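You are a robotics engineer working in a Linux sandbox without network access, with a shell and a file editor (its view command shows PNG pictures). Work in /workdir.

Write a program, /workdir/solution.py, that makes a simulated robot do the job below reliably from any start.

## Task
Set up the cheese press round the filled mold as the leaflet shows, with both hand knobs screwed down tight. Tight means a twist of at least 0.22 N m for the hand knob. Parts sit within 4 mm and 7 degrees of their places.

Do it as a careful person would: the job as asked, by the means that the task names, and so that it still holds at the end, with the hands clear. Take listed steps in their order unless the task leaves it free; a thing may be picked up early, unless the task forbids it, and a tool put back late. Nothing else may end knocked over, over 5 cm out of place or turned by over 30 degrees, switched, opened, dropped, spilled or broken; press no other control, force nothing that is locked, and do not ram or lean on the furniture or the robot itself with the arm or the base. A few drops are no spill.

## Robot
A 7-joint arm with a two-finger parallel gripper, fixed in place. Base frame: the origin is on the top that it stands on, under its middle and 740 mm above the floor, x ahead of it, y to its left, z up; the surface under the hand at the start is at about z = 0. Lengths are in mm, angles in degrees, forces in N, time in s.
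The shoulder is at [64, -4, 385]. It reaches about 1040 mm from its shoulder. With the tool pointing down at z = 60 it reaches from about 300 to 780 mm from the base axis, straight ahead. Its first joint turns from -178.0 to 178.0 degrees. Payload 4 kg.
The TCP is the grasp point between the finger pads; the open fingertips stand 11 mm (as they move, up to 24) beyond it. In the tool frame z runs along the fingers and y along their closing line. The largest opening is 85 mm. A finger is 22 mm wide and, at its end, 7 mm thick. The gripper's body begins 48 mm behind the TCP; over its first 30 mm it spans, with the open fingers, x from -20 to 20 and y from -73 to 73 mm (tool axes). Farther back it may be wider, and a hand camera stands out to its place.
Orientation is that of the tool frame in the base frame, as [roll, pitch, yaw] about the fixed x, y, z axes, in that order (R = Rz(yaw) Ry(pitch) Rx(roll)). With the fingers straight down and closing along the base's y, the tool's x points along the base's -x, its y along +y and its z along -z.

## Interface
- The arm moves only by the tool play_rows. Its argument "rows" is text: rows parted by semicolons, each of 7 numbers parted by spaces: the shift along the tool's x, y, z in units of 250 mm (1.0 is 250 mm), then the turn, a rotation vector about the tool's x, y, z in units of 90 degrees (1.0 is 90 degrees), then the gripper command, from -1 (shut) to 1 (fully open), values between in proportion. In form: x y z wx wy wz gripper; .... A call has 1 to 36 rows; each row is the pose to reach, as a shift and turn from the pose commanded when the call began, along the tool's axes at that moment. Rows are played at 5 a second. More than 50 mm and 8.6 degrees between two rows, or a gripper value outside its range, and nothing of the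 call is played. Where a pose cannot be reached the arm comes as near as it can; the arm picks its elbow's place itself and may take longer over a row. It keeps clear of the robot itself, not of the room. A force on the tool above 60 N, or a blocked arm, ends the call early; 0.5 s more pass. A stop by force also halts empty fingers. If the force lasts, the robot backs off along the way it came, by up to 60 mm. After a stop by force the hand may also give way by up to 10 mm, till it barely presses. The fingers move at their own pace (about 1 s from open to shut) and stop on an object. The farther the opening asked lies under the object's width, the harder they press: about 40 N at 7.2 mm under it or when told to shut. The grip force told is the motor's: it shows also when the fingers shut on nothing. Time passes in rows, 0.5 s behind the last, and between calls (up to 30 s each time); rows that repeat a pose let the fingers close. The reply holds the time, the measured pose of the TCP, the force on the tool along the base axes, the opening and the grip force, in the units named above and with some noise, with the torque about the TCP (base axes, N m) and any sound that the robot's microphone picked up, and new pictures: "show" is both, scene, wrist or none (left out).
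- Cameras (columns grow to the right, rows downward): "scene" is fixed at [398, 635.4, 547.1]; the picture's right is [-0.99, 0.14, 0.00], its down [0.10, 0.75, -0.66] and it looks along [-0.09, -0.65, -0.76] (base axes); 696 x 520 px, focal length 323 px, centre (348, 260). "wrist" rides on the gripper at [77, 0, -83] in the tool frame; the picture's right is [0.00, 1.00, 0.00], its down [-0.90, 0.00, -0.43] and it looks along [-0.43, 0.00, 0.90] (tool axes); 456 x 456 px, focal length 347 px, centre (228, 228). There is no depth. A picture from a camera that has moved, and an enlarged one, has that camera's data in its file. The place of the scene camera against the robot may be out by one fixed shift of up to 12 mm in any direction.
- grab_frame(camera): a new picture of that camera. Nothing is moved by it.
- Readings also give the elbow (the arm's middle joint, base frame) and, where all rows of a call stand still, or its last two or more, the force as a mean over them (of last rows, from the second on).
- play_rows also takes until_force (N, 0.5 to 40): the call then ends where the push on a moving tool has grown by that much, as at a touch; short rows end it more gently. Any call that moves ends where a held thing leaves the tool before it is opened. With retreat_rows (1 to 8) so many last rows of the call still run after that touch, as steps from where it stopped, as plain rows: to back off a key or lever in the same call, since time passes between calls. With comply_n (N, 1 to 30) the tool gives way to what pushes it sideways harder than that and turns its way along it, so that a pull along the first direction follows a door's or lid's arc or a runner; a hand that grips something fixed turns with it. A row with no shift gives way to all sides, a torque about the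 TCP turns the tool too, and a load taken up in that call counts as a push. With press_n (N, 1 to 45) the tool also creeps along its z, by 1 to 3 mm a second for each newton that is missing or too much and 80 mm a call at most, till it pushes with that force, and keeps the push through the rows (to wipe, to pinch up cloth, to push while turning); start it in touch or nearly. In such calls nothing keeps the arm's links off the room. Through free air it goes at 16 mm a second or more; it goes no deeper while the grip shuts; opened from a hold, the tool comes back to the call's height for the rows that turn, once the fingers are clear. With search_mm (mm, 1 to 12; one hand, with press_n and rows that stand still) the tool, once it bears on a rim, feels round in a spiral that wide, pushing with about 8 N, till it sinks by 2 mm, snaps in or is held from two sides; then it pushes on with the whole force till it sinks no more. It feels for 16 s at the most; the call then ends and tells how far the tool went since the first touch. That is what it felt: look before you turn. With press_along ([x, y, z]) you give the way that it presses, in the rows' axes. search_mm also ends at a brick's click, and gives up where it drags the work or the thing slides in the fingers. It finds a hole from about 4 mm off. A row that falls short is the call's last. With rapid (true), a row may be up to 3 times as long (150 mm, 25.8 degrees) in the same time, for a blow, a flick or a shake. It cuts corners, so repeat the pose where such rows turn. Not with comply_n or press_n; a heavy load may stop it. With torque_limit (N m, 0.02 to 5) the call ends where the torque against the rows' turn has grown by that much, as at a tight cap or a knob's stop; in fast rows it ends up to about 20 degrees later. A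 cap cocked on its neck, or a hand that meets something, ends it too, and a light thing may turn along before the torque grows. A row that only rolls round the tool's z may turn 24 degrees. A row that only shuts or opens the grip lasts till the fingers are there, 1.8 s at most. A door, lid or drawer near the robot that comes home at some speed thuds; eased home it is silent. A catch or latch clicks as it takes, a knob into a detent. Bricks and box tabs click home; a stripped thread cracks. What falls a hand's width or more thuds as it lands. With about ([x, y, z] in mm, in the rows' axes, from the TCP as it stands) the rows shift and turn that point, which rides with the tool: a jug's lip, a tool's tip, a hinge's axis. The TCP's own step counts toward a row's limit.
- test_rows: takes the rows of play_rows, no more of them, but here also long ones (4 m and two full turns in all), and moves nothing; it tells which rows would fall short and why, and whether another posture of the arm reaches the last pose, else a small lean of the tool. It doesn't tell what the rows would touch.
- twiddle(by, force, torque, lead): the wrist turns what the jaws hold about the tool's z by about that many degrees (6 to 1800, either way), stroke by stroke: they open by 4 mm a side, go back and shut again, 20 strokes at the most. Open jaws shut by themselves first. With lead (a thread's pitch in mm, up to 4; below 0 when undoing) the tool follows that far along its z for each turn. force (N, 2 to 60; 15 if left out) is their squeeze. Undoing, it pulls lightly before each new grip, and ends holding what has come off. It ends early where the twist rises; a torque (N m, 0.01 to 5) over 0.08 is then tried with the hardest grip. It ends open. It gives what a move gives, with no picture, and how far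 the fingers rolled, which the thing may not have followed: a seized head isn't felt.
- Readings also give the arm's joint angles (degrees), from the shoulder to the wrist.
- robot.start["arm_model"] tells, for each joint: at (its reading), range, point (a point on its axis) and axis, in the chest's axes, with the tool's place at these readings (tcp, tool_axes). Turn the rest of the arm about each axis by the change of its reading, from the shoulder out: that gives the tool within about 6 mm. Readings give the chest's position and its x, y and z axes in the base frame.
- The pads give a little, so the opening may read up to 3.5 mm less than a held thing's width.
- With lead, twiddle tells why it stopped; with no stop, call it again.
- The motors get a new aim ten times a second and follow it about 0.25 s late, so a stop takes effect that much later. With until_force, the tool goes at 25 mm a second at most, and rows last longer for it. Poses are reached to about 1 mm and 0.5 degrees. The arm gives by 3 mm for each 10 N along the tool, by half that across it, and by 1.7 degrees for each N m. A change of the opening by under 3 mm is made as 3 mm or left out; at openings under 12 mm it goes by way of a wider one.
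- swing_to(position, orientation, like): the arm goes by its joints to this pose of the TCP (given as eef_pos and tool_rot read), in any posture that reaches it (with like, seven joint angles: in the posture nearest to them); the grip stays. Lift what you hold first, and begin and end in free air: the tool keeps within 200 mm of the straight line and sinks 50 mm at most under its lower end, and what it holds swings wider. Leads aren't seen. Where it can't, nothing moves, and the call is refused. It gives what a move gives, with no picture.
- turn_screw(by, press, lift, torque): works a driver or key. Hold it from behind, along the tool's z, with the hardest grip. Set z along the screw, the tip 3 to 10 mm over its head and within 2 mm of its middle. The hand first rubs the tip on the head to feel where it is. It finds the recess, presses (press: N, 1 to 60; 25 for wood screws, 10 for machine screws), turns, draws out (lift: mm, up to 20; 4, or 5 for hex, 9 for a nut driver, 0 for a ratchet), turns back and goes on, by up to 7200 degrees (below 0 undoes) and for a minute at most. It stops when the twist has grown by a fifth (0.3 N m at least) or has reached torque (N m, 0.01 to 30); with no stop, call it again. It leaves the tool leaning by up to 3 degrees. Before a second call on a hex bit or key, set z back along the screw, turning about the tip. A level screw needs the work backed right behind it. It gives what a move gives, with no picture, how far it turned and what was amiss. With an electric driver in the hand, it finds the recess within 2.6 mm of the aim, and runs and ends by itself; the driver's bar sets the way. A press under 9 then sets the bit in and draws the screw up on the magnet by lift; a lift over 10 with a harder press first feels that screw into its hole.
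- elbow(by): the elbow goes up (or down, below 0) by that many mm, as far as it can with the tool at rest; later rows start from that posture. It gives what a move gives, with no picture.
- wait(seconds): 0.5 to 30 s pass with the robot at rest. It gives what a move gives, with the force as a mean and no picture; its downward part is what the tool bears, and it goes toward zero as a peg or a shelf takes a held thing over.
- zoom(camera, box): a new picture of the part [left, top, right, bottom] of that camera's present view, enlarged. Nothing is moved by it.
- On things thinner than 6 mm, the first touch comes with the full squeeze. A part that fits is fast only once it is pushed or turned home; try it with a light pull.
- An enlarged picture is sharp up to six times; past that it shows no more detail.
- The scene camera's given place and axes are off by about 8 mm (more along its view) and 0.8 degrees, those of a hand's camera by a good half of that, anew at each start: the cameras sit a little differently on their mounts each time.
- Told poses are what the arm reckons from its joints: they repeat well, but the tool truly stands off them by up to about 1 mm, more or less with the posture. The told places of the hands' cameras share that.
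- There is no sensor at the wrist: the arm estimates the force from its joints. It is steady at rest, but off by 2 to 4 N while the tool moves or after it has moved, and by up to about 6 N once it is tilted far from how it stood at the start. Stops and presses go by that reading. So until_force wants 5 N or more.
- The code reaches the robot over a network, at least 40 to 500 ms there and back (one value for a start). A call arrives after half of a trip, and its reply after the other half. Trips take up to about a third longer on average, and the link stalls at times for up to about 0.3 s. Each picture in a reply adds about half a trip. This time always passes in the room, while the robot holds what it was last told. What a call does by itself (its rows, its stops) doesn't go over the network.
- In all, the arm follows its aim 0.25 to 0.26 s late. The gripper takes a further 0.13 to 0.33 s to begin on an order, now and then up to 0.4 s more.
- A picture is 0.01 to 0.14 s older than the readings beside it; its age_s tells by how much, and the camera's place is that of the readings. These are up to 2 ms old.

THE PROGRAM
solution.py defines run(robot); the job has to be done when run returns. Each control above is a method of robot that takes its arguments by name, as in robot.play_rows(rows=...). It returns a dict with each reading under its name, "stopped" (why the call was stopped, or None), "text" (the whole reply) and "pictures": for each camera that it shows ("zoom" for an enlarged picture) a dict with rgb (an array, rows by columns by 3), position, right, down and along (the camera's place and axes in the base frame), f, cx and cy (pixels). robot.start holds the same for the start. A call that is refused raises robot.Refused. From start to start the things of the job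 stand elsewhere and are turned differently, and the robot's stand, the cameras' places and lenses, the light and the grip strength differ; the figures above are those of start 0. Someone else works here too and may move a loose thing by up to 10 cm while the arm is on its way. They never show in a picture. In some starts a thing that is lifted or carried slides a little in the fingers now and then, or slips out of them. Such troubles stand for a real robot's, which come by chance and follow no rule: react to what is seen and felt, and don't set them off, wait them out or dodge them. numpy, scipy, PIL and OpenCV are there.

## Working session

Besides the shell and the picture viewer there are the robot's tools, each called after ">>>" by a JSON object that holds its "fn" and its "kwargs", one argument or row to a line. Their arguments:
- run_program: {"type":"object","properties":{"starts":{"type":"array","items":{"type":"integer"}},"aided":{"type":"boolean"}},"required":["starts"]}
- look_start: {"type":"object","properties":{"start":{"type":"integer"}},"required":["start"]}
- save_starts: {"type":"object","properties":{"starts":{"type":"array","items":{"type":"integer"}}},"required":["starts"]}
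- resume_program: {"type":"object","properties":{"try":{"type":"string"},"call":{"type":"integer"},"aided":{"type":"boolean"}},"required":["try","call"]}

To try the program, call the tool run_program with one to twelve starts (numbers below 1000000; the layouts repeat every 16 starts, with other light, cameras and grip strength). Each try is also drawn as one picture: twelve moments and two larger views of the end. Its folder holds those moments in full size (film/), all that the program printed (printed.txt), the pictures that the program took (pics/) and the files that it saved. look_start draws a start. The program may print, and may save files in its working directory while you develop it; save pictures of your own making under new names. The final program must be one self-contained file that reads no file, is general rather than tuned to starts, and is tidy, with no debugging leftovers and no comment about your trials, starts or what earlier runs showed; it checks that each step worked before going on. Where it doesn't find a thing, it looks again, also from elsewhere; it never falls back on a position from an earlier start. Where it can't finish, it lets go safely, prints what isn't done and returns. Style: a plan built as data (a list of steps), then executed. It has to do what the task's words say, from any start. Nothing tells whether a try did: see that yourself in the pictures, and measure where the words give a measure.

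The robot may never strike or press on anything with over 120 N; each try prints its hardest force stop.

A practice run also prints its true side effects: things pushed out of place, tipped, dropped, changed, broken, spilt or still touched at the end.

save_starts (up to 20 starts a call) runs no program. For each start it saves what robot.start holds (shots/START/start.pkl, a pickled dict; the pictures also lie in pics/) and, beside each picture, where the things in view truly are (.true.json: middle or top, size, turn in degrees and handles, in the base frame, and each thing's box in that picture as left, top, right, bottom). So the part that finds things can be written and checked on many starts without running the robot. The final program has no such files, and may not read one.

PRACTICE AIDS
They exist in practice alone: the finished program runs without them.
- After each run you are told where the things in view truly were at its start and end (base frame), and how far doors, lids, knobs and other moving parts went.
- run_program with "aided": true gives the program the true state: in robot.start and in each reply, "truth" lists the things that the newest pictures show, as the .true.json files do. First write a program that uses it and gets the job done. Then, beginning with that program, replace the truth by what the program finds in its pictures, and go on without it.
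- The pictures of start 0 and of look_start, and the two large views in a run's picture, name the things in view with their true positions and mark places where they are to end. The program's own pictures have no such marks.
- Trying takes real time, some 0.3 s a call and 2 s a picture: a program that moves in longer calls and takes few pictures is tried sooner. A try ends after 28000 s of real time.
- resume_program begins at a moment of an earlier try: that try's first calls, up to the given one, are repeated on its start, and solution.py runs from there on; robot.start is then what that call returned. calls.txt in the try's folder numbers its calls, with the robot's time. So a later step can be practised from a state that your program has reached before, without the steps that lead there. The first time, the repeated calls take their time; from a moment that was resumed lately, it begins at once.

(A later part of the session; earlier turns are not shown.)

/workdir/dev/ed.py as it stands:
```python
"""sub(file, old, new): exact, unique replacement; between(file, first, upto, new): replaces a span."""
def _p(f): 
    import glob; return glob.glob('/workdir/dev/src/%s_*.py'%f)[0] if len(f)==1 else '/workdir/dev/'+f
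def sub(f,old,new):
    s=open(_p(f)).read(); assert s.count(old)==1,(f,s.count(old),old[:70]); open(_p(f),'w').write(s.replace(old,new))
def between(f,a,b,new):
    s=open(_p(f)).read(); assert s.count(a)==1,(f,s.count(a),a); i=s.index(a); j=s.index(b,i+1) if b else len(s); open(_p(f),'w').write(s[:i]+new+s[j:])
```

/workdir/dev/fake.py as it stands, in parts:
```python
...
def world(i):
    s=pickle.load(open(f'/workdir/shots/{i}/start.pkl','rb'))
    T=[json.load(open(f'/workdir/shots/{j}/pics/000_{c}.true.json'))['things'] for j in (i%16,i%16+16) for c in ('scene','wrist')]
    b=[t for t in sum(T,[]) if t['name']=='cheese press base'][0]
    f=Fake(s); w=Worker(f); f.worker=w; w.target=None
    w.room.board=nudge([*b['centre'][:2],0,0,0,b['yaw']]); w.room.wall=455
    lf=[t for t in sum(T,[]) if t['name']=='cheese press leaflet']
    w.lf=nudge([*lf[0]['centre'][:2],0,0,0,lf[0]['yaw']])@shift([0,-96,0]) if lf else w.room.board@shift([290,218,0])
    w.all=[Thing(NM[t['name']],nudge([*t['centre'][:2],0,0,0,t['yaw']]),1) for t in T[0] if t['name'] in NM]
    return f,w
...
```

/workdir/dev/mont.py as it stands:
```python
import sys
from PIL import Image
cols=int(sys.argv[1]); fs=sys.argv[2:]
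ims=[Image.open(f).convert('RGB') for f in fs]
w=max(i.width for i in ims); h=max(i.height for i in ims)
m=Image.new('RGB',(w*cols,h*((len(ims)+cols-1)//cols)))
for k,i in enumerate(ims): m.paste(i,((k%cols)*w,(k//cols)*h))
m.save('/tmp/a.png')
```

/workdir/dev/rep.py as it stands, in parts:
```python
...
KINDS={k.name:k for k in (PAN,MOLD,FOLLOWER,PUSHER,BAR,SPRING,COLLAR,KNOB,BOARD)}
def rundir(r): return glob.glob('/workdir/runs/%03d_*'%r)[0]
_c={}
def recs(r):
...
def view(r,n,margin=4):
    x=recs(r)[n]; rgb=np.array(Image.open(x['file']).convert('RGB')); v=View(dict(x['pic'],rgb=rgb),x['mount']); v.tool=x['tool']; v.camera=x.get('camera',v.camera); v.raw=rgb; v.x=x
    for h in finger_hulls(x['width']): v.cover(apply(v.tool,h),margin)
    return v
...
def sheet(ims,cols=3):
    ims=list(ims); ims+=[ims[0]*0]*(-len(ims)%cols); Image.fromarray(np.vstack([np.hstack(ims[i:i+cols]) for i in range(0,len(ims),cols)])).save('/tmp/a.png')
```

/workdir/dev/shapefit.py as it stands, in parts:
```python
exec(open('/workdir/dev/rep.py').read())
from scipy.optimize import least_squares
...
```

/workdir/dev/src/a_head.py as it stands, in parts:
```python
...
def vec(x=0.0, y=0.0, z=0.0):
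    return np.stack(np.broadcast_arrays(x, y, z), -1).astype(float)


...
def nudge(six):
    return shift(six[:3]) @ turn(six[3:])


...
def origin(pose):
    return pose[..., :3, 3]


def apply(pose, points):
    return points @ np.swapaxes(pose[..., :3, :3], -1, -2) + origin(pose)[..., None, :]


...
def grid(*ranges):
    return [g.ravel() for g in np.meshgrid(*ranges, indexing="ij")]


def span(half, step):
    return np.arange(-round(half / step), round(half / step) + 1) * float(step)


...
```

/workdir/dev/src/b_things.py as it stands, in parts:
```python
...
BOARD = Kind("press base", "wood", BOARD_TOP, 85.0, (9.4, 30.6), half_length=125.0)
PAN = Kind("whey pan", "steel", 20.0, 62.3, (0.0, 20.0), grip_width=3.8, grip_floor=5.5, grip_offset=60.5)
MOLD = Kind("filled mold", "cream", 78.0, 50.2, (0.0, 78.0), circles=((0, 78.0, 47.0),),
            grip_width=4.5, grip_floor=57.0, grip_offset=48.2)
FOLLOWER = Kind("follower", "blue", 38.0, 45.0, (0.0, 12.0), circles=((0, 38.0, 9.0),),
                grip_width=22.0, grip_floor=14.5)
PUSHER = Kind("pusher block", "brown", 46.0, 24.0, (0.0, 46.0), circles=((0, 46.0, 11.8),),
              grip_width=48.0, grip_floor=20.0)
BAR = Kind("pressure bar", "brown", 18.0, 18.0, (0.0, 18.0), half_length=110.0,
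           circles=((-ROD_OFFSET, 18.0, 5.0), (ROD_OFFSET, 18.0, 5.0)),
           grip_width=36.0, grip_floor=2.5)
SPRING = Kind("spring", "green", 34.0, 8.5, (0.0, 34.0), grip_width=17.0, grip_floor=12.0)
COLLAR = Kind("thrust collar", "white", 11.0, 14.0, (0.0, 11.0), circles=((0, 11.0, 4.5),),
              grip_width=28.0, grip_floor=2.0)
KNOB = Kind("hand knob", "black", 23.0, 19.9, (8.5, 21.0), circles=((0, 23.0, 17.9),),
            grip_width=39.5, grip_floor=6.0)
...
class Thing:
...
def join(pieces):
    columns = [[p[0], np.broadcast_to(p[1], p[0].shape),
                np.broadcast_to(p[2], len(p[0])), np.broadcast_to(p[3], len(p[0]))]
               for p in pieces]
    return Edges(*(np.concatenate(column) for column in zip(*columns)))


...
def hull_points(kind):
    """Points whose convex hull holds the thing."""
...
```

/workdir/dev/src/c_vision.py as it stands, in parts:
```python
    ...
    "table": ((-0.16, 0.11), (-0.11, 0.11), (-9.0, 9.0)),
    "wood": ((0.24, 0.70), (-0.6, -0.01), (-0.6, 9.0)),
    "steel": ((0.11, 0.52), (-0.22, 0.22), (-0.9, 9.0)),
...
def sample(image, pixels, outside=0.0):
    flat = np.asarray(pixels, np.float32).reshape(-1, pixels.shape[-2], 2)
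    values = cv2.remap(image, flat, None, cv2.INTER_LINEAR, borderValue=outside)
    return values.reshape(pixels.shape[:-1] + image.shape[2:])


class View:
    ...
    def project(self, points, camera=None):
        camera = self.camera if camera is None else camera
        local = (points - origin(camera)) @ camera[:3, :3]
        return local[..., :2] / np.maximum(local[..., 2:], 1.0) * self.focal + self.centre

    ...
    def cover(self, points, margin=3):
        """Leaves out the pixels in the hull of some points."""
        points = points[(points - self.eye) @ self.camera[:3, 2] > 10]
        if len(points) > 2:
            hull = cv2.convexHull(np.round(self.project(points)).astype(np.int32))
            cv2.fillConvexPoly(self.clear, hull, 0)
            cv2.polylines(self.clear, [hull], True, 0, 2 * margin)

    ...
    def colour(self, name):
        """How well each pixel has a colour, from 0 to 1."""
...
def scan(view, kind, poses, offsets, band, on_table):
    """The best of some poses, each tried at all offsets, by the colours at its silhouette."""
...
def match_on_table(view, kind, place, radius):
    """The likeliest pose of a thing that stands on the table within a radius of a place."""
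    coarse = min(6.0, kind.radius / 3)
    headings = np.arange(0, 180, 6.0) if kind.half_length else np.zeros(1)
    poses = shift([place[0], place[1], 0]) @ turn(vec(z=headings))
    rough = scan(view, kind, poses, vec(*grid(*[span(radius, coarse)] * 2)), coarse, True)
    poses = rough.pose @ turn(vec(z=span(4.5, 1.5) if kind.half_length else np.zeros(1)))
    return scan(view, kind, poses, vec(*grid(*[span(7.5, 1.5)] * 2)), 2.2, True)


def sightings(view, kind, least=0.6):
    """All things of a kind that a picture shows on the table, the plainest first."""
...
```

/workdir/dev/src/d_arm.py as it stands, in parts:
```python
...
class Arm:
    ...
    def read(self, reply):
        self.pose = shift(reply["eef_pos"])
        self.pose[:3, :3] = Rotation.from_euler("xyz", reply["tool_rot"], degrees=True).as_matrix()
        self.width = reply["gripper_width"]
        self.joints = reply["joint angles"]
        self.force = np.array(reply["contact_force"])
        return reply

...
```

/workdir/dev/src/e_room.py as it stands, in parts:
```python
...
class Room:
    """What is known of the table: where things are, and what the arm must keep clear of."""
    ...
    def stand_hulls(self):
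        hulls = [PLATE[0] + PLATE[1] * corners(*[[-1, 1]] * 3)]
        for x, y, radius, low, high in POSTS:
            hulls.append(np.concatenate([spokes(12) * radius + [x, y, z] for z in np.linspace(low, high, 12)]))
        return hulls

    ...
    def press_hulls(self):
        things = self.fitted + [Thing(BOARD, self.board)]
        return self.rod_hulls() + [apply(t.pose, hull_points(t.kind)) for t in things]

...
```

```bash
cd /workdir/dev; cat > /tmp/t.py <<'EOF'
exec(open('/workdir/dev/rep.py').read().replace("glob.glob('/workdir/runs/%03d_*'%r)[0]","'/workdir/runs/%03d_start%d'%r"))
ims=[]
for s in (0,1,3,4,13,14,15,2):
    v=view((13,s),2,25); b=[t for t in v.x['truth'] if t['name']=='cheese press base']
    if b:
        P=nudge([*b[0]['centre'][:2],0,0,0,b[0]['yaw']]); px=v.project(apply(P,vec(*grid(span(100,20),[-70,-40,40,70]),31))); T=sample(v.tone,px)
        print(s,np.percentile(T,[10,50,90],axis=0).T.round(2).tolist(),[round(float(t.score),2) for t in sightings(v,BOARD,0.1)], round(float(match_on_table(v,BOARD,origin(P),20).score),2))
    ims.append(np.hstack([v.raw,np.uint8(np.dstack([v.colour('wood'),v.colour('table'),1-v.clear])*255)])[::2,::2])
sheet(ims,4)
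EOF
python3 /tmp/t.py; sed -i "s|def rundir(r): .*|def rundir(r): return glob.glob('/workdir/runs/%03d_*'%r)[0] if isinstance(r,int) else '/workdir/runs/%03d_start%d'%r|" rep.py
```

```text
0 [[0.38, 0.4, 0.41], [-0.17, -0.15, -0.12], [0.45, 0.47, 0.5]] [0.52] 0.5
1 [[0.39, 0.4, 0.42], [-0.19, -0.16, -0.13], [0.5, 0.52, 0.55]] [0.4] 0.4
3 [[0.34, 0.35, 0.36], [-0.1, -0.09, -0.07], [0.37, 0.39, 0.41]] [0.41] 0.44
4 [[0.38, 0.41, 0.43], [-0.2, -0.16, -0.11], [0.46, 0.51, 0.55]] [0.4] 0.39
13 [[0.34, 0.36, 0.37], [-0.11, -0.08, -0.05], [0.34, 0.37, 0.39]] [0.4, 0.1] 0.41
14 [[0.39, 0.42, 0.43], [-0.2, -0.16, -0.11], [0.37, 0.41, 0.47]] [0.44] 0.44
15 [[0.34, 0.35, 0.37], [-0.09, -0.06, -0.04], [0.35, 0.38, 0.4]] [0.37] 0.36
2 [[0.41, 0.42, 0.45], [-0.22, -0.18, -0.16], [0.47, 0.51, 0.54]] [0.72] 0.72
```

View /tmp/a.png

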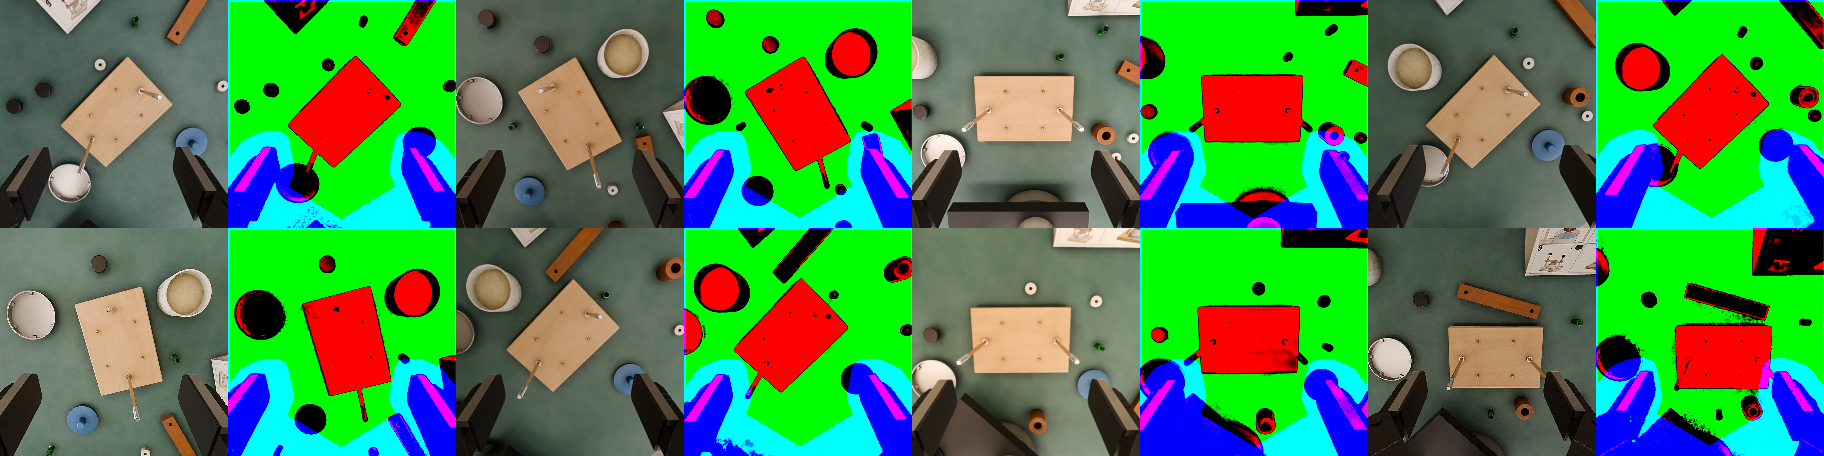

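```bash
cd /workdir/dev; cat > /tmp/e.py <<'EOF'
exec(open('/workdir/dev/ed.py').read())
sub('c','''    return scan(view, kind, poses, vec(*grid(*[span(7.5, 1.5)] * 2)), 2.2, True)''','''    return scan(view, kind, poses, vec(*grid(*[span(7.5, 1.5)] * 2)), max(2.2, kind.radius / 12), True)''')
sub('c','"wood": ((0.24, 0.70), (-0.6, -0.01), (-0.6, 9.0))','"wood": ((0.24, 0.80), (-0.7, 0.03), (-0.6, 9.0))')
EOF
python3 /tmp/e.py; cat > t_det.py <<'EOF'
exec(open('/workdir/dev/rep.py').read())
NM={'whey pan':PAN,'filled cheese mold':MOLD,'follower':FOLLOWER,'pusher block':PUSHER,'pressure bar':BAR,'press spring':SPRING,'thrust collar':COLLAR,'hand knob':KNOB,'cheese press base':BOARD}
def truths(x): return [Thing(NM[t['name']],nudge([*t['centre'][:2],t['foot_top_z'][0],0,0,t['yaw']])) for t in x['truth'] or [] if t['name'] in NM]
if __name__=='__main__':
  run=int(sys.argv[1])
  for s in map(int,sys.argv[2:]):
    R=recs((run,s)); S={k:[] for k in NM.values()}; F=[]
    for n in list(R)[:8]:
        v=view((run,s),n); T=truths(v.x); room=Room(); b=[t for t in T if t.kind is BOARD]
        for h in room.stand_hulls(): v.cover(h)
        for k in [BOARD]+list(NM.values())[:-1]:
            G=sightings(v,k,0.3)
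            for t in T:
                if t.kind is k and sample(v.clear,v.project(apply(t.pose,hull_points(k)))).mean()>.9: S[k].append(max([g.score for g in G if np.linalg.norm(g.middle-t.middle)<15],default=0))
            F+=[(k.name[-6:],n,round(float(g.score),2)) for g in G if g.score>.6 and not any(t.kind is k and np.linalg.norm(g.middle-t.middle)<25 for t in T)]
            if k is BOARD and b:
                room.board=b[0].pose
                for h in room.press_hulls(): v.cover(h,6)
    print(s,' '.join('%s %.2f/%.2f'%(k.name[-5:],min(a),np.median(a)) for k,a in S.items() if a),'\n    false',F[:9],len(F),flush=True)
EOF
(OMP_NUM_THREADS=1 python3 t_det.py 13 0 1 2 3 4 6 > /tmp/o1 & OMP_NUM_THREADS=1 python3 t_det.py 13 8 9 11 13 14 15 > /tmp/o2; wait; cat /tmp/o1 /tmp/o2); cd ../runs; tail -22 013_start8/notes.log | cut -c1-200; tail -22 013_start11/notes.log | cut -c1-200
```

```text
0 y pan 0.93/0.93  mold 0.89/0.89 lower 1.00/1.00 block 0.70/0.70 pring 0.87/0.93 ollar 0.63/0.70  knob 0.79/0.88  base 0.96/0.98 
    false [('ey pan', 7, 0.76)] 1
1 y pan 0.94/0.97  mold 0.97/0.98 lower 0.94/0.95 block 0.61/0.61 e bar 0.59/0.59 pring 0.66/0.91 ollar 0.64/0.68  knob 0.83/0.88  base 0.95/0.96 
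    false [('ey pan', 2, 0.85), ('ey pan', 2, 0.85), ('ey pan', 10, 0.85), ('ey pan', 10, 0.83)] 4
2 y pan 0.96/0.96  mold 1.00/1.00 lower 0.99/1.00 block 0.51/0.60 e bar 0.67/0.69 pring 0.84/0.89 ollar 0.84/0.85  knob 0.81/0.95  base 0.90/0.94 
    false [('ey pan', 7, 0.84), ('ey pan', 7, 0.83)] 2
3 y pan 0.97/0.97  mold 0.99/0.99 lower 0.98/0.99 block 0.55/0.55 e bar 0.60/0.60 pring 0.75/0.81 ollar 0.61/0.65  knob 0.86/0.91  base 0.90/0.91 
    false [('s base', 4, 0.6), ('ey pan', 4, 0.83)] 2
4  mold 0.93/0.96 lower 0.85/0.87 block 0.59/0.60 pring 0.90/0.91 ollar 0.00/0.60  knob 0.76/0.82  base 0.81/0.81 
    false [('ey pan', 2, 0.77), ('ey pan', 2, 0.77), ('ey pan', 4, 0.76), ('ey pan', 10, 0.77), ('ey pan', 10, 0.77)] 5
6 y pan 0.00/0.75  mold 0.98/0.98 lower 0.99/1.00 block 0.66/0.66 e bar 0.63/0.63 pring 0.00/0.88 ollar 0.62/0.70  knob 0.76/0.89  base 0.94/0.97 
    false [('ey pan', 3, 0.61), ('d mold', 7, 0.64), ('ey pan', 8, 0.98)] 3
8 y pan 0.54/0.93 lower 1.00/1.00 block 0.74/0.75 e bar 0.64/0.64 pring 0.78/0.92 ollar 0.78/0.78  knob 0.98/0.99  base 0.96/0.97 
    false [('s base', 8, 0.61), ('s base', 9, 0.96)] 2
9 y pan 0.85/0.85  mold 1.00/1.00 lower 1.00/1.00 block 0.55/0.55 e bar 0.63/0.63 pring 0.89/0.91 ollar 0.70/0.90  knob 0.88/0.97  base 0.95/0.97 
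    false [('ey pan', 6, 0.62), ('ey pan', 7, 0.74)] 2
11  mold 1.00/1.00 lower 0.99/0.99 block 0.41/0.52 e bar 0.62/0.62 pring 0.86/0.88 ollar 0.65/0.71  base 0.93/0.95 
    false [('ey pan', 2, 0.78), ('ey pan', 2, 0.78), ('ey pan', 6, 0.73), ('ey pan', 8, 0.63), ('ey pan', 8, 0.62), ('ey pan', 9, 0.65)] 6
13 y pan 0.89/0.91  mold 0.87/0.90 lower 0.93/0.96 pring 0.63/0.65 ollar 0.73/0.77  knob 0.96/0.96  base 0.87/0.87 
    false [('ey pan', 2, 0.77), ('ey pan', 3, 0.64), ('ey pan', 9, 0.77), ('ey pan', 10, 0.63)] 4
14 y pan 0.99/0.99  mold 0.99/0.99 lower 0.98/0.98 pring 0.77/0.79 ollar 0.68/0.70  knob 0.56/0.75  base 0.94/0.97 
    false [('ey pan', 2, 0.76), ('ey pan', 2, 0.76), ('ey pan', 4, 0.89), ('ey pan', 9, 0.76), ('ey pan', 9, 0.76)] 5
15 y pan 0.89/0.89  mold 0.96/0.96 lower 0.94/0.94 block 0.58/0.58 e bar 0.55/0.55 pring 0.67/0.86 ollar 0.52/0.63  knob 0.87/0.89  base 0.78/0.78 
    false [('ey pan', 5, 0.62), ('ey pan', 7, 0.72)] 2
[138 c80 p22] placed 0.86 [ 0.34  0.37 37.  ] [ 0.64  1.13 36.77] 0.09
[138 c80 p22] STEP follower on the curd
[147 c86 p24] before closing 0.89 [-0.2  -0.21  0.17]
[148 c87 p24] gripped follower 22.0 True
[156 c91 p25] in hand follower [0.88 0.9  0.89 0.88] [-0.08  0.24 -0.05] [-0.07  0.07  0.  ]
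[156 c91 p25] press 0.97 [-0.03  0.2   0.09] [ 0.    0.   -0.03]
[158 c93 p25] lined up [-0.14 -0.09  0.1 ] [ 1.2  0.4 -0.8]
[161 c94 p25] lowered 87.1 [-0.04 -0.49] [-0.2  0.9  1. ]
[164 c97 p26] placed 0.92 [ 0.69  0.04 87.  ] [ 0.96  0.4  86.87] 0.23
[164 c97 p26] STEP pusher block on the follower
[172 c103 p28] before closing 0.86 [-0.13 -0.18  0.26]
[175 c105 p28] gripped pusher block 47.5 True
[180 c109 p29] in hand pusher block [0.91 0.91 0.91 0.91] [ 0.06  0.25 -0.14] [ 0.05 -0.08  0.  ]
[180 c109 p29] press 0.92 [-0.04 -0.02  0.08] [0. 0. 0.]
[182 c111 p29] lined up [-0.04 -0.2   0.1 ] [0.9 0.4 0.2]
[186 c112 p29] lowered 99.2 [-0.44  0.3 ] [0.2 0.9 0.5]
[189 c115 p30] placed 0.99 [ 0.36  0.35 99.  ] [ 1.39  0.5  99.04] 0.13
[189 c115 p30] STEP pressure bar over both rods
[199 c121 p31] SETBACK the fingers met something on the way to the pressure bar
[207 c125 p31] SETBACK the fingers met something on the way to the pressure bar
[215 c129 p31] SETBACK the fingers met something on the way to the pressure bar
[216 c130 p31] cpu 10.37
[481 c247 p57] LOST hand knob [ 594.13 -466.41   48.14]
[490 c253 p59] before closing 0.96 [-0.74  0.55  0.16]
[495 c255 p59] gripped hand knob 40.0 False
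[501 c259 p60] in hand hand knob [0.97 0.97 0.97 0.97] [ 0.06  0.16 -0.1 ] [-0.1   0.02  0.  ]
[521 c269 p62] before closing 0.84 [ 0.15 -0.44  0.08]
[524 c270 p62] gripped hand knob 39.6 True
[531 c274 p63] in hand hand knob [0.86 0.87 0.87 0.87] [-0.11  0.06 -2.29] [ 0.34  0.28 -0.  ]
[531 c274 p63] press 0.94 [0.48 0.39 0.01] [ 0.    0.   -0.04]
[537 c278 p63] lined up [ 0.16  0.64 -1.13] [-0.3 -0.1 -1.2]
[539 c279 p63] lowered 214.67 [-0.14 -0.26] [-0.9 -0.1  0.4]
[545 c280 p63] started 168.8 214.67 214.27 [-2.8  0.1  5.6] [-8.4, 53.1, 39.3, 61.3, -31.8, 75.3, -147.4]
[546 c281 p63] pulled False 214.27 [ 0.1 -2.1 -2.3]
[581 c283 p63] twiddle 214.09 None ingers rolled: 360.0
strokes: 3 [0.14, -0.03, 0.21]
[589 c286 p63] STEP hand knob screwed onto the second rod
[622 c307 p70] before closing 0.0 [ 0.34  0.1  -0.01]
[625 c308 p70] SETBACK the hand knob is not between the fingers
[632 c312 p71] before closing 0.01 [ 0.02 -0.03 -0.  ]
[635 c313 p71] SETBACK the hand knob is not between the fingers
[642 c317 p72] before closing 0.01 [ 0.2  -0.22 -0.03]
[645 c318 p72] SETBACK the hand knob is not between the fingers
[647 c319 p72] cpu 15.91
```

```bash
cd /workdir/runs; cat > ../dev/ev.sh <<'EOF'
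#!/bin/sh
# unusual events of the given run folders
for d in "$@"; do echo "== $d $(tail -1 $d/notes.log | cut -c1-30)"; grep -E "SETBACK|LOST|REFUSED|CRASH|   !|searched|gripped.*False" $d/notes.log | grep -v "it sank and bears" | cut -c1-${W:-190} | head -${H:-14}; done
EOF
sh ../dev/ev.sh 013_start2 013_start6 013_start9 013_start11; sed -n '116,123p' 013_start8/calls.log | cut -c1-250; sed -n '240,247p' 013_start11/calls.log | cut -c1-330; python3 ../dev/mont.py 4 013_start8/v031.jpg 013_start11/v0{56,57,58,64,65,66,67,68,69,70}.jpg 013_start8/v009.jpg
```

```text
== 013_start2 [837 c289 p60] cpu 13.37
[142 c85 p23] gripped pusher block 47.6 False
[263 c156 p38] gripped spring 17.7 False
== 013_start6 [892 c312 p64] cpu 13.73
[92 c45 p13]    ! ['mean force: [0.69, 0.25, 5.94]', 'the tool went since the first touch: [1.9, -2.0, -1.5]']
[92 c45 p13] searched 34.65
[109 c56 p16] gripped filled mold 5.2 False
[194 c108 p27] gripped pusher block 48.1 False
[313 c167 p39]    ! ['mean force: [-1.61, -0.42, 6.89]', 'the tool went since the first touch: [-0.7, 1.4, -3.1]']
[313 c167 p39] searched 158.1
[346 c186 p43] searched 157.48
[491 c254 p57] gripped hand knob 40.3 False
== 013_start9 [841 c283 p58] cpu 12.09
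[152 c89 p23] gripped pusher block 48.4 False
== 013_start11 [647 c319 p72] cpu 15.91
[154 c83 p24] gripped follower 21.6 False
[317 c164 p40] searched 159.27
[361 c184 p44] searched 157.16
[379 c194 p47] gripped thrust collar 28.3 False
[473 c243 p57] gripped hand knob 39.6 False
[479 c246 p57]    ! ['stopped in row 11: the held thing left the tool; the commanded pose is now the measured one']
[479 c246 p57] SETBACK the way was cut short
[481 c247 p57] LOST hand knob [ 594.13 -466.41   48.14]
[495 c255 p59] gripped hand knob 40.0 False
[625 c308 p70] SETBACK the hand knob is not between the fingers
[635 c313 p71] SETBACK the hand knob is not between the fingers
[645 c318 p72] SETBACK the hand knob is not between the fingers
116 test_rows {'rows': 22} None None None None None None None None ['every row is in reach']
117 play_rows {'rows': 19} 193.4 [721.5, -98.3, 95.7] [-179.9, 0.2, -70.9] [0.8, 0.4, -0.3] [-0.06, 0.02, 0.15] 56.3 0.2 [-11.7, 67.8, -8.7, 49.3, 8.8, 63.4, -66.5] []
118 grab_frame {'camera': 'wrist'} None None None None None None None None ['taken']
119 play_rows {'rows': 2} 194.5 [721.7, -97.2, 94.9] [179.9, 0.0, -70.1] [1.6, 0.1, -0.7] [0.04, 0.06, 0.17] 56.3 0.0 [-11.5, 67.9, -8.7, 49.0, 9.1, 63.6, -66.0] []
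120 play_rows {'rows': 14, 'until_force': 9.0} 197.9 [721.9, -97.7, 37.6] [179.8, 0.0, -70.1] [0.6, 0.1, 1.6] [0.02, -0.01, 0.06] 56.3 0.1 [-11.2, 73.0, -7.8, 48.5, 8.8, 59.0, -65.8] ["stopped in row 14: the force on the tool changed by as much as wa
121 play_rows {'rows': 5} 199.4 [720.1, -97.5, 96.1] [180.0, -0.1, -70.1] [0.4, 0.3, 0.5] [-0.09, -0.09, -0.11] 56.3 0.0 [-11.2, 67.4, -7.8, 50.1, 8.2, 62.9, -65.5] []
122 wait {'seconds': 1.0} 201.0 [720.0, -97.5, 95.7] [180.0, -0.1, -70.1] [0.4, 0.3, 0.3] [-0.07, -0.11, -0.11] 56.3 0.0 [-11.2, 67.4, -7.8, 50.0, 8.2, 62.9, -65.5] ['mean force: [0.39, 0.27, 0.38]']
123 play_rows {'rows': 2} 202.0 [721.3, -97.1, 94.5] [180.0, -0.1, -70.0] [0.4, 0.5, 0.7] [-0.18, -0.15, -0.01] 56.3 0.2 [-11.2, 67.7, -7.7, 49.5, 8.1, 63.2, -65.5] []
240 play_rows {'rows': 2} 466.5 [772.4, -430.6, 93.6] [-180.0, -28.1, -30.0] [-0.2, -0.6, -1.9] [0.02, -0.35, -0.32] 59.5 0.0 [-32.5, 73.7, -3.2, 42.1, 3.4, 36.1, 0.1] []
241 play_rows {'rows': 15, 'until_force': 9.0} 470.4 [801.1, -446.1, 31.1] [-180.0, -28.0, -30.0] [-2.1, -0.9, -0.4] [0.01, -0.23, 0.14] 59.5 0.1 [-31.8, 88.0, -3.0, 19.9, 2.6, 44.2, 1.0] []
242 grab_frame {'camera': 'wrist'} None None None None None None None None ['taken']
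243 play_rows {'rows': 2} 473.1 [801.4, -446.3, 31.8] [180.0, -28.1, -30.0] [-2.2, -0.8, -0.5] [-0.01, -0.22, 0.12] 39.6 36.9 [-31.8, 87.9, -3.0, 20.0, 2.7, 44.1, 1.0] ['mean force: [-2.22, -0.86, -0.57]']
244 play_rows {'rows': 6} 475.2 [800.9, -446.2, 56.9] [180.0, -28.1, -30.0] [-0.1, 0.1, -2.8] [-0.2, -0.23, -0.25] 39.6 36.4 [-31.9, 84.9, -3.0, 22.4, 2.7, 44.7, 0.9] []
245 test_rows {'rows': 14} None None None None None None None None ['every row is in reach']
246 play_rows {'rows': 16} 478.8 [589.4, -462.5, 80.2] [-179.6, -28.2, -41.2] [1.0, -0.1, -0.6] [0.04, -0.14, -0.17] 0.0 20.2 [-42.1, 59.3, -1.1, 82.3, 2.0, 10.2, -1.3] ['stopped in row 11: the held thing left the tool; the commanded pose is now the measured one']
247 wait {'seconds': 1.0} 480.7 [589.5, -462.5, 80.1] [-179.8, -28.1, -41.2] [0.6, -0.2, -0.3] [0.01, -0.19, -0.14] 0.0 27.0 [-41.9, 59.3, -1.0, 82.2, 2.0, 10.4, -1.3] ['mean force: [0.56, -0.15, -0.4]']
```

View /tmp/a.png

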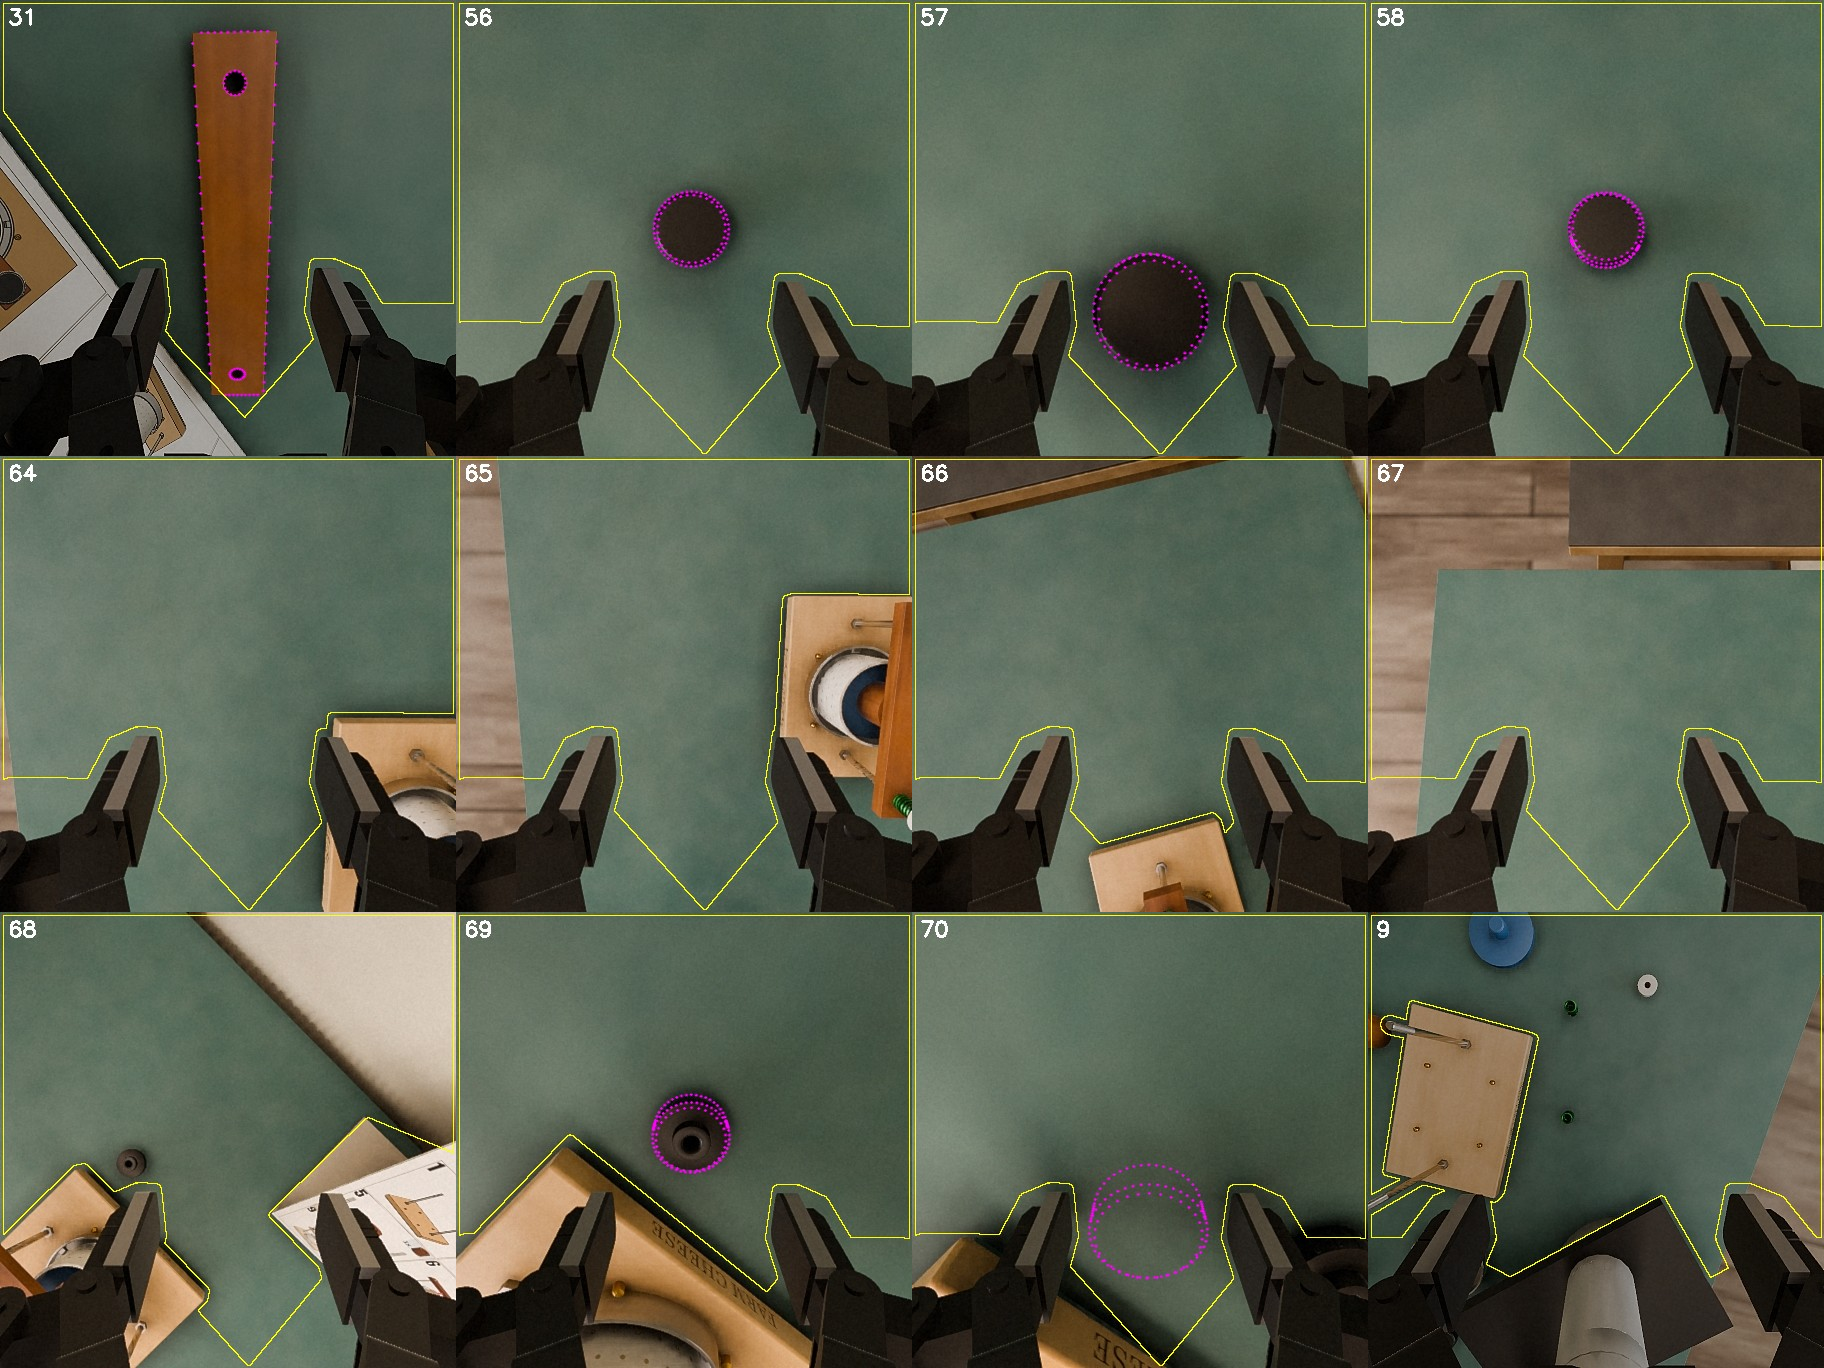

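```bash
cd /workdir/dev; wc -l src/*; cat src/a_head.py src/b_things.py
```

```text
  102 src/a_head.py
  152 src/b_things.py
  298 src/c_vision.py
  214 src/d_arm.py
  126 src/e_room.py
  557 src/f_work.py
 1449 total
"""Sets up the cheese press round the filled mold and screws both hand knobs tight.

The hand camera is calibrated on the press, the table is surveyed, and the steps of
PLAN are carried out in the leaflet's order. Lengths are in mm and angles in degrees;
a pose is a 4 x 4 matrix in the robot's base frame.
"""
from dataclasses import dataclass

import cv2
import numpy as np
from scipy.spatial.transform import Rotation


class Setback(Exception):
    """Something went otherwise than meant; the step may be tried again."""


# ---------------------------------------------------------------- poses

UP = np.array([0.0, 0.0, 1.0])


def unit(v):
    return v / np.maximum(np.linalg.norm(v, axis=-1, keepdims=True), 1e-9)


def wrap(angle):
    return (angle + 180.0) % 360.0 - 180.0


def vec(x=0.0, y=0.0, z=0.0):
    return np.stack(np.broadcast_arrays(x, y, z), -1).astype(float)


def shift(offset):
    offset = np.asarray(offset, float)
    pose = np.tile(np.eye(4), offset.shape[:-1] + (1, 1))
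    pose[..., :3, 3] = offset
    return pose


def turn(rotation_vector):
    v = np.asarray(rotation_vector, float)
    pose = shift(np.zeros(v.shape))
    matrices = Rotation.from_rotvec(v.reshape(-1, 3), degrees=True).as_matrix()
    pose[..., :3, :3] = matrices.reshape(v.shape + (3,))
    return pose


def nudge(six):
    return shift(six[:3]) @ turn(six[3:])


def inverse(pose):
    return np.linalg.inv(pose)


def origin(pose):
    return pose[..., :3, 3]


def apply(pose, points):
    return points @ np.swapaxes(pose[..., :3, :3], -1, -2) + origin(pose)[..., None, :]


def rotation_vector(pose):
    return Rotation.from_matrix(pose[..., :3, :3]).as_rotvec(degrees=True)


def bearing(v):
    return np.degrees(np.arctan2(v[..., 1], v[..., 0]))


def angle_between(a, b):
    return np.degrees(np.arccos(np.clip((unit(a) * unit(b)).sum(-1), -1.0, 1.0)))


def righting(axis):
    """The least turn that sets an axis upright."""
    return turn(unit(np.cross(axis, UP)) * angle_between(axis, UP))


def grid(*ranges):
    return [g.ravel() for g in np.meshgrid(*ranges, indexing="ij")]


def span(half, step):
    return np.arange(-round(half / step), round(half / step) + 1) * float(step)


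def corners(xs, ys, zs):
    return vec(*grid(xs, ys, zs))


FINGERS_DOWN = turn([180.0, 0.0, 0.0])


def stance(heading, lean=0.0):
    """Fingers down, the camera on the side of heading, the wrist leant towards it."""
    return turn(vec(z=heading)) @ turn(vec(y=lean)) @ FINGERS_DOWN


# ---------------------------------------------------------------- the things

@dataclass(frozen=True)
class Kind:
    """A thing's shape in its own frame: z up, the origin under its middle."""
    name: str
    colour: str
    height: float
    radius: float               # of a round body; half the width of a long one
    body: tuple                 # the heights between which the main body lies
    half_length: float = 0.0    # of a long body
    circles: tuple = ()         # further edges seen from above: (x, z, radius)
    grip_width: float = 0.0
    grip_floor: float = 0.0     # the fingertips stay above this height
    grip_offset: float = 0.0    # from the axis to the wall, for things held by their wall


ROD_OFFSET, ROD_RADIUS, ROD_TOP, BOARD_TOP = 90.0, 4.0, 217.0, 32.0
PIN_OFFSET, PIN_RADIUS, PIN_TOP = 47.2, 3.5, 42.0

BOARD = Kind("press base", "wood", BOARD_TOP, 85.0, (9.4, 30.6), half_length=125.0)
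PAN = Kind("whey pan", "steel", 20.0, 62.3, (0.0, 20.0), grip_width=3.8, grip_floor=5.5, grip_offset=60.5)
MOLD = Kind("filled mold", "cream", 78.0, 50.2, (0.0, 78.0), circles=((0, 78.0, 47.0),),
            grip_width=4.5, grip_floor=57.0, grip_offset=48.2)
FOLLOWER = Kind("follower", "blue", 38.0, 45.0, (0.0, 12.0), circles=((0, 38.0, 9.0),),
                grip_width=22.0, grip_floor=14.5)
PUSHER = Kind("pusher block", "brown", 46.0, 24.0, (0.0, 46.0), circles=((0, 46.0, 11.8),),
              grip_width=48.0, grip_floor=20.0)
BAR = Kind("pressure bar", "brown", 18.0, 18.0, (0.0, 18.0), half_length=110.0,
           circles=((-ROD_OFFSET, 18.0, 5.0), (ROD_OFFSET, 18.0, 5.0)),
           grip_width=36.0, grip_floor=2.5)
SPRING = Kind("spring", "green", 34.0, 8.5, (0.0, 34.0), grip_width=17.0, grip_floor=12.0)
COLLAR = Kind("thrust collar", "white", 11.0, 14.0, (0.0, 11.0), circles=((0, 11.0, 4.5),),
              grip_width=28.0, grip_floor=2.0)
KNOB = Kind("hand knob", "black", 23.0, 19.9, (8.5, 21.0), circles=((0, 23.0, 17.9),),
            grip_width=39.5, grip_floor=6.0)

LEAFLET_WIDTH, LEAFLET_DEPTH, LEAFLET_HEIGHT, LEAFLET_LEAN = 420.0, 195.0, 266.0, 27.0


@dataclass(eq=False)
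class Thing:
    kind: Kind
    pose: np.ndarray
    score: float = 0.0

    @property
    def middle(self):
        return apply(self.pose, vec(z=[self.kind.height / 2]))[0]


@dataclass
class Edges:
    """Sample points on a shape's edges, as seen from one eye point."""
    points: np.ndarray
    tangents: np.ndarray
    seen: np.ndarray
    outer: np.ndarray           # on the silhouette


def join(pieces):
    columns = [[p[0], np.broadcast_to(p[1], p[0].shape),
                np.broadcast_to(p[2], len(p[0])), np.broadcast_to(p[3], len(p[0]))]
               for p in pieces]
    return Edges(*(np.concatenate(column) for column in zip(*columns)))


def spokes(count):
    angles = np.arange(count) * 2 * np.pi / count
    return vec(np.cos(angles), np.sin(angles))


def circle_edge(eye, x, z, radius):
    out = spokes(16 if radius < 8 else 32)
    return out * radius + [x, 0, z], np.cross(UP, out), eye[2] > z, False


def flank_edges(eye, x, radius, low, high):
    """The two lines along which an upright cylinder's side turns out of sight."""
    distance = np.hypot(eye[0] - x, eye[1])
    angles, heights = grid(np.array([-1, 1]) * np.arccos(min(radius / distance, 1.0))
                           + np.arctan2(eye[1], eye[0] - x), np.linspace(low, high, 10)[1:-1])
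    points = vec(x + radius * np.cos(angles), radius * np.sin(angles), heights)
    return points, UP, distance - radius > 0.15 * abs(eye[2] - high)


def drum_edges(kind, eye):
    low, high = kind.body
    out = spokes(48)
    side = out @ eye > kind.radius
    pieces = [(out * kind.radius + [0, 0, z], np.cross(UP, out), side | cap, side != cap)
              for z, cap in ((low, eye[2] < low), (high, eye[2] > high))]
    return pieces + [flank_edges(eye, 0.0, kind.radius, low, high) + (True,)]


def bead_edges(kind, eye):
    """Both sides of a rolled rim."""
    out, thickness = spokes(72), kind.radius - kind.grip_offset
    core, along = out * kind.grip_offset + [0, 0, kind.height - thickness], np.cross(UP, out)
    aside = unit(np.cross(along, eye - core))
    return [(core + side * thickness * aside, along, True, side > 0) for side in (1, -1)]


def box_edges(kind, eye):
    low, high = kind.body
    pieces = []
    for out in spokes(4):
        along = np.cross(UP, out)
        depth, length = (np.abs(v[:2]) @ [kind.half_length, kind.radius] for v in (out, along))
        line = out * depth + np.linspace(4 - length, length - 4, 8 + int(length / 6))[:, None] * along
        side = out @ eye > depth
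        for z, cap in ((low, eye[2] < low), (high, eye[2] > high)):
            pieces.append((line + [0, 0, z], along, side | cap, side != cap))
    return pieces


def outline(kind):
    """The function that gives a thing's edges for an eye point in the thing's frame."""
    def edges(eye):
        body = box_edges if kind.half_length else bead_edges if kind is PAN else drum_edges
        return join(body(kind, eye) + [circle_edge(eye, *circle) for circle in kind.circles])
    return edges


def press_outline(bare_from):
    """The board's silhouette and the rods' ends, which are bare above the given heights."""
    def edges(eye):
        pieces = [(p, t, seen & outer, outer) for p, t, seen, outer in box_edges(BOARD, eye)]
        for x, low in bare_from.items():
            low = min(max(low, ROD_TOP - 32), ROD_TOP - 4)
            pieces.append(circle_edge(eye, x, ROD_TOP, 3.0))
            pieces.append(flank_edges(eye, x, ROD_RADIUS, low, ROD_TOP - 3) + (False,))
        return join(pieces)
    return edges


def mismatch(first, second):
    """How far apart two poses of a thing put its corners."""
    points = hull_points(first.kind)
    return np.linalg.norm(apply(first.pose, points) - apply(second.pose, points), axis=1).max()


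def hull_points(kind):
    """Points whose convex hull holds the thing."""
    if kind.half_length:
        return corners([-kind.half_length, kind.half_length], [-kind.radius, kind.radius],
                       [0, kind.height])
    ring = spokes(16) * kind.radius
    top = ring * (0.25 if kind is FOLLOWER else 1.0) + [0, 0, kind.height]
    return np.concatenate([ring, ring + [0, 0, kind.body[1]], top])
```

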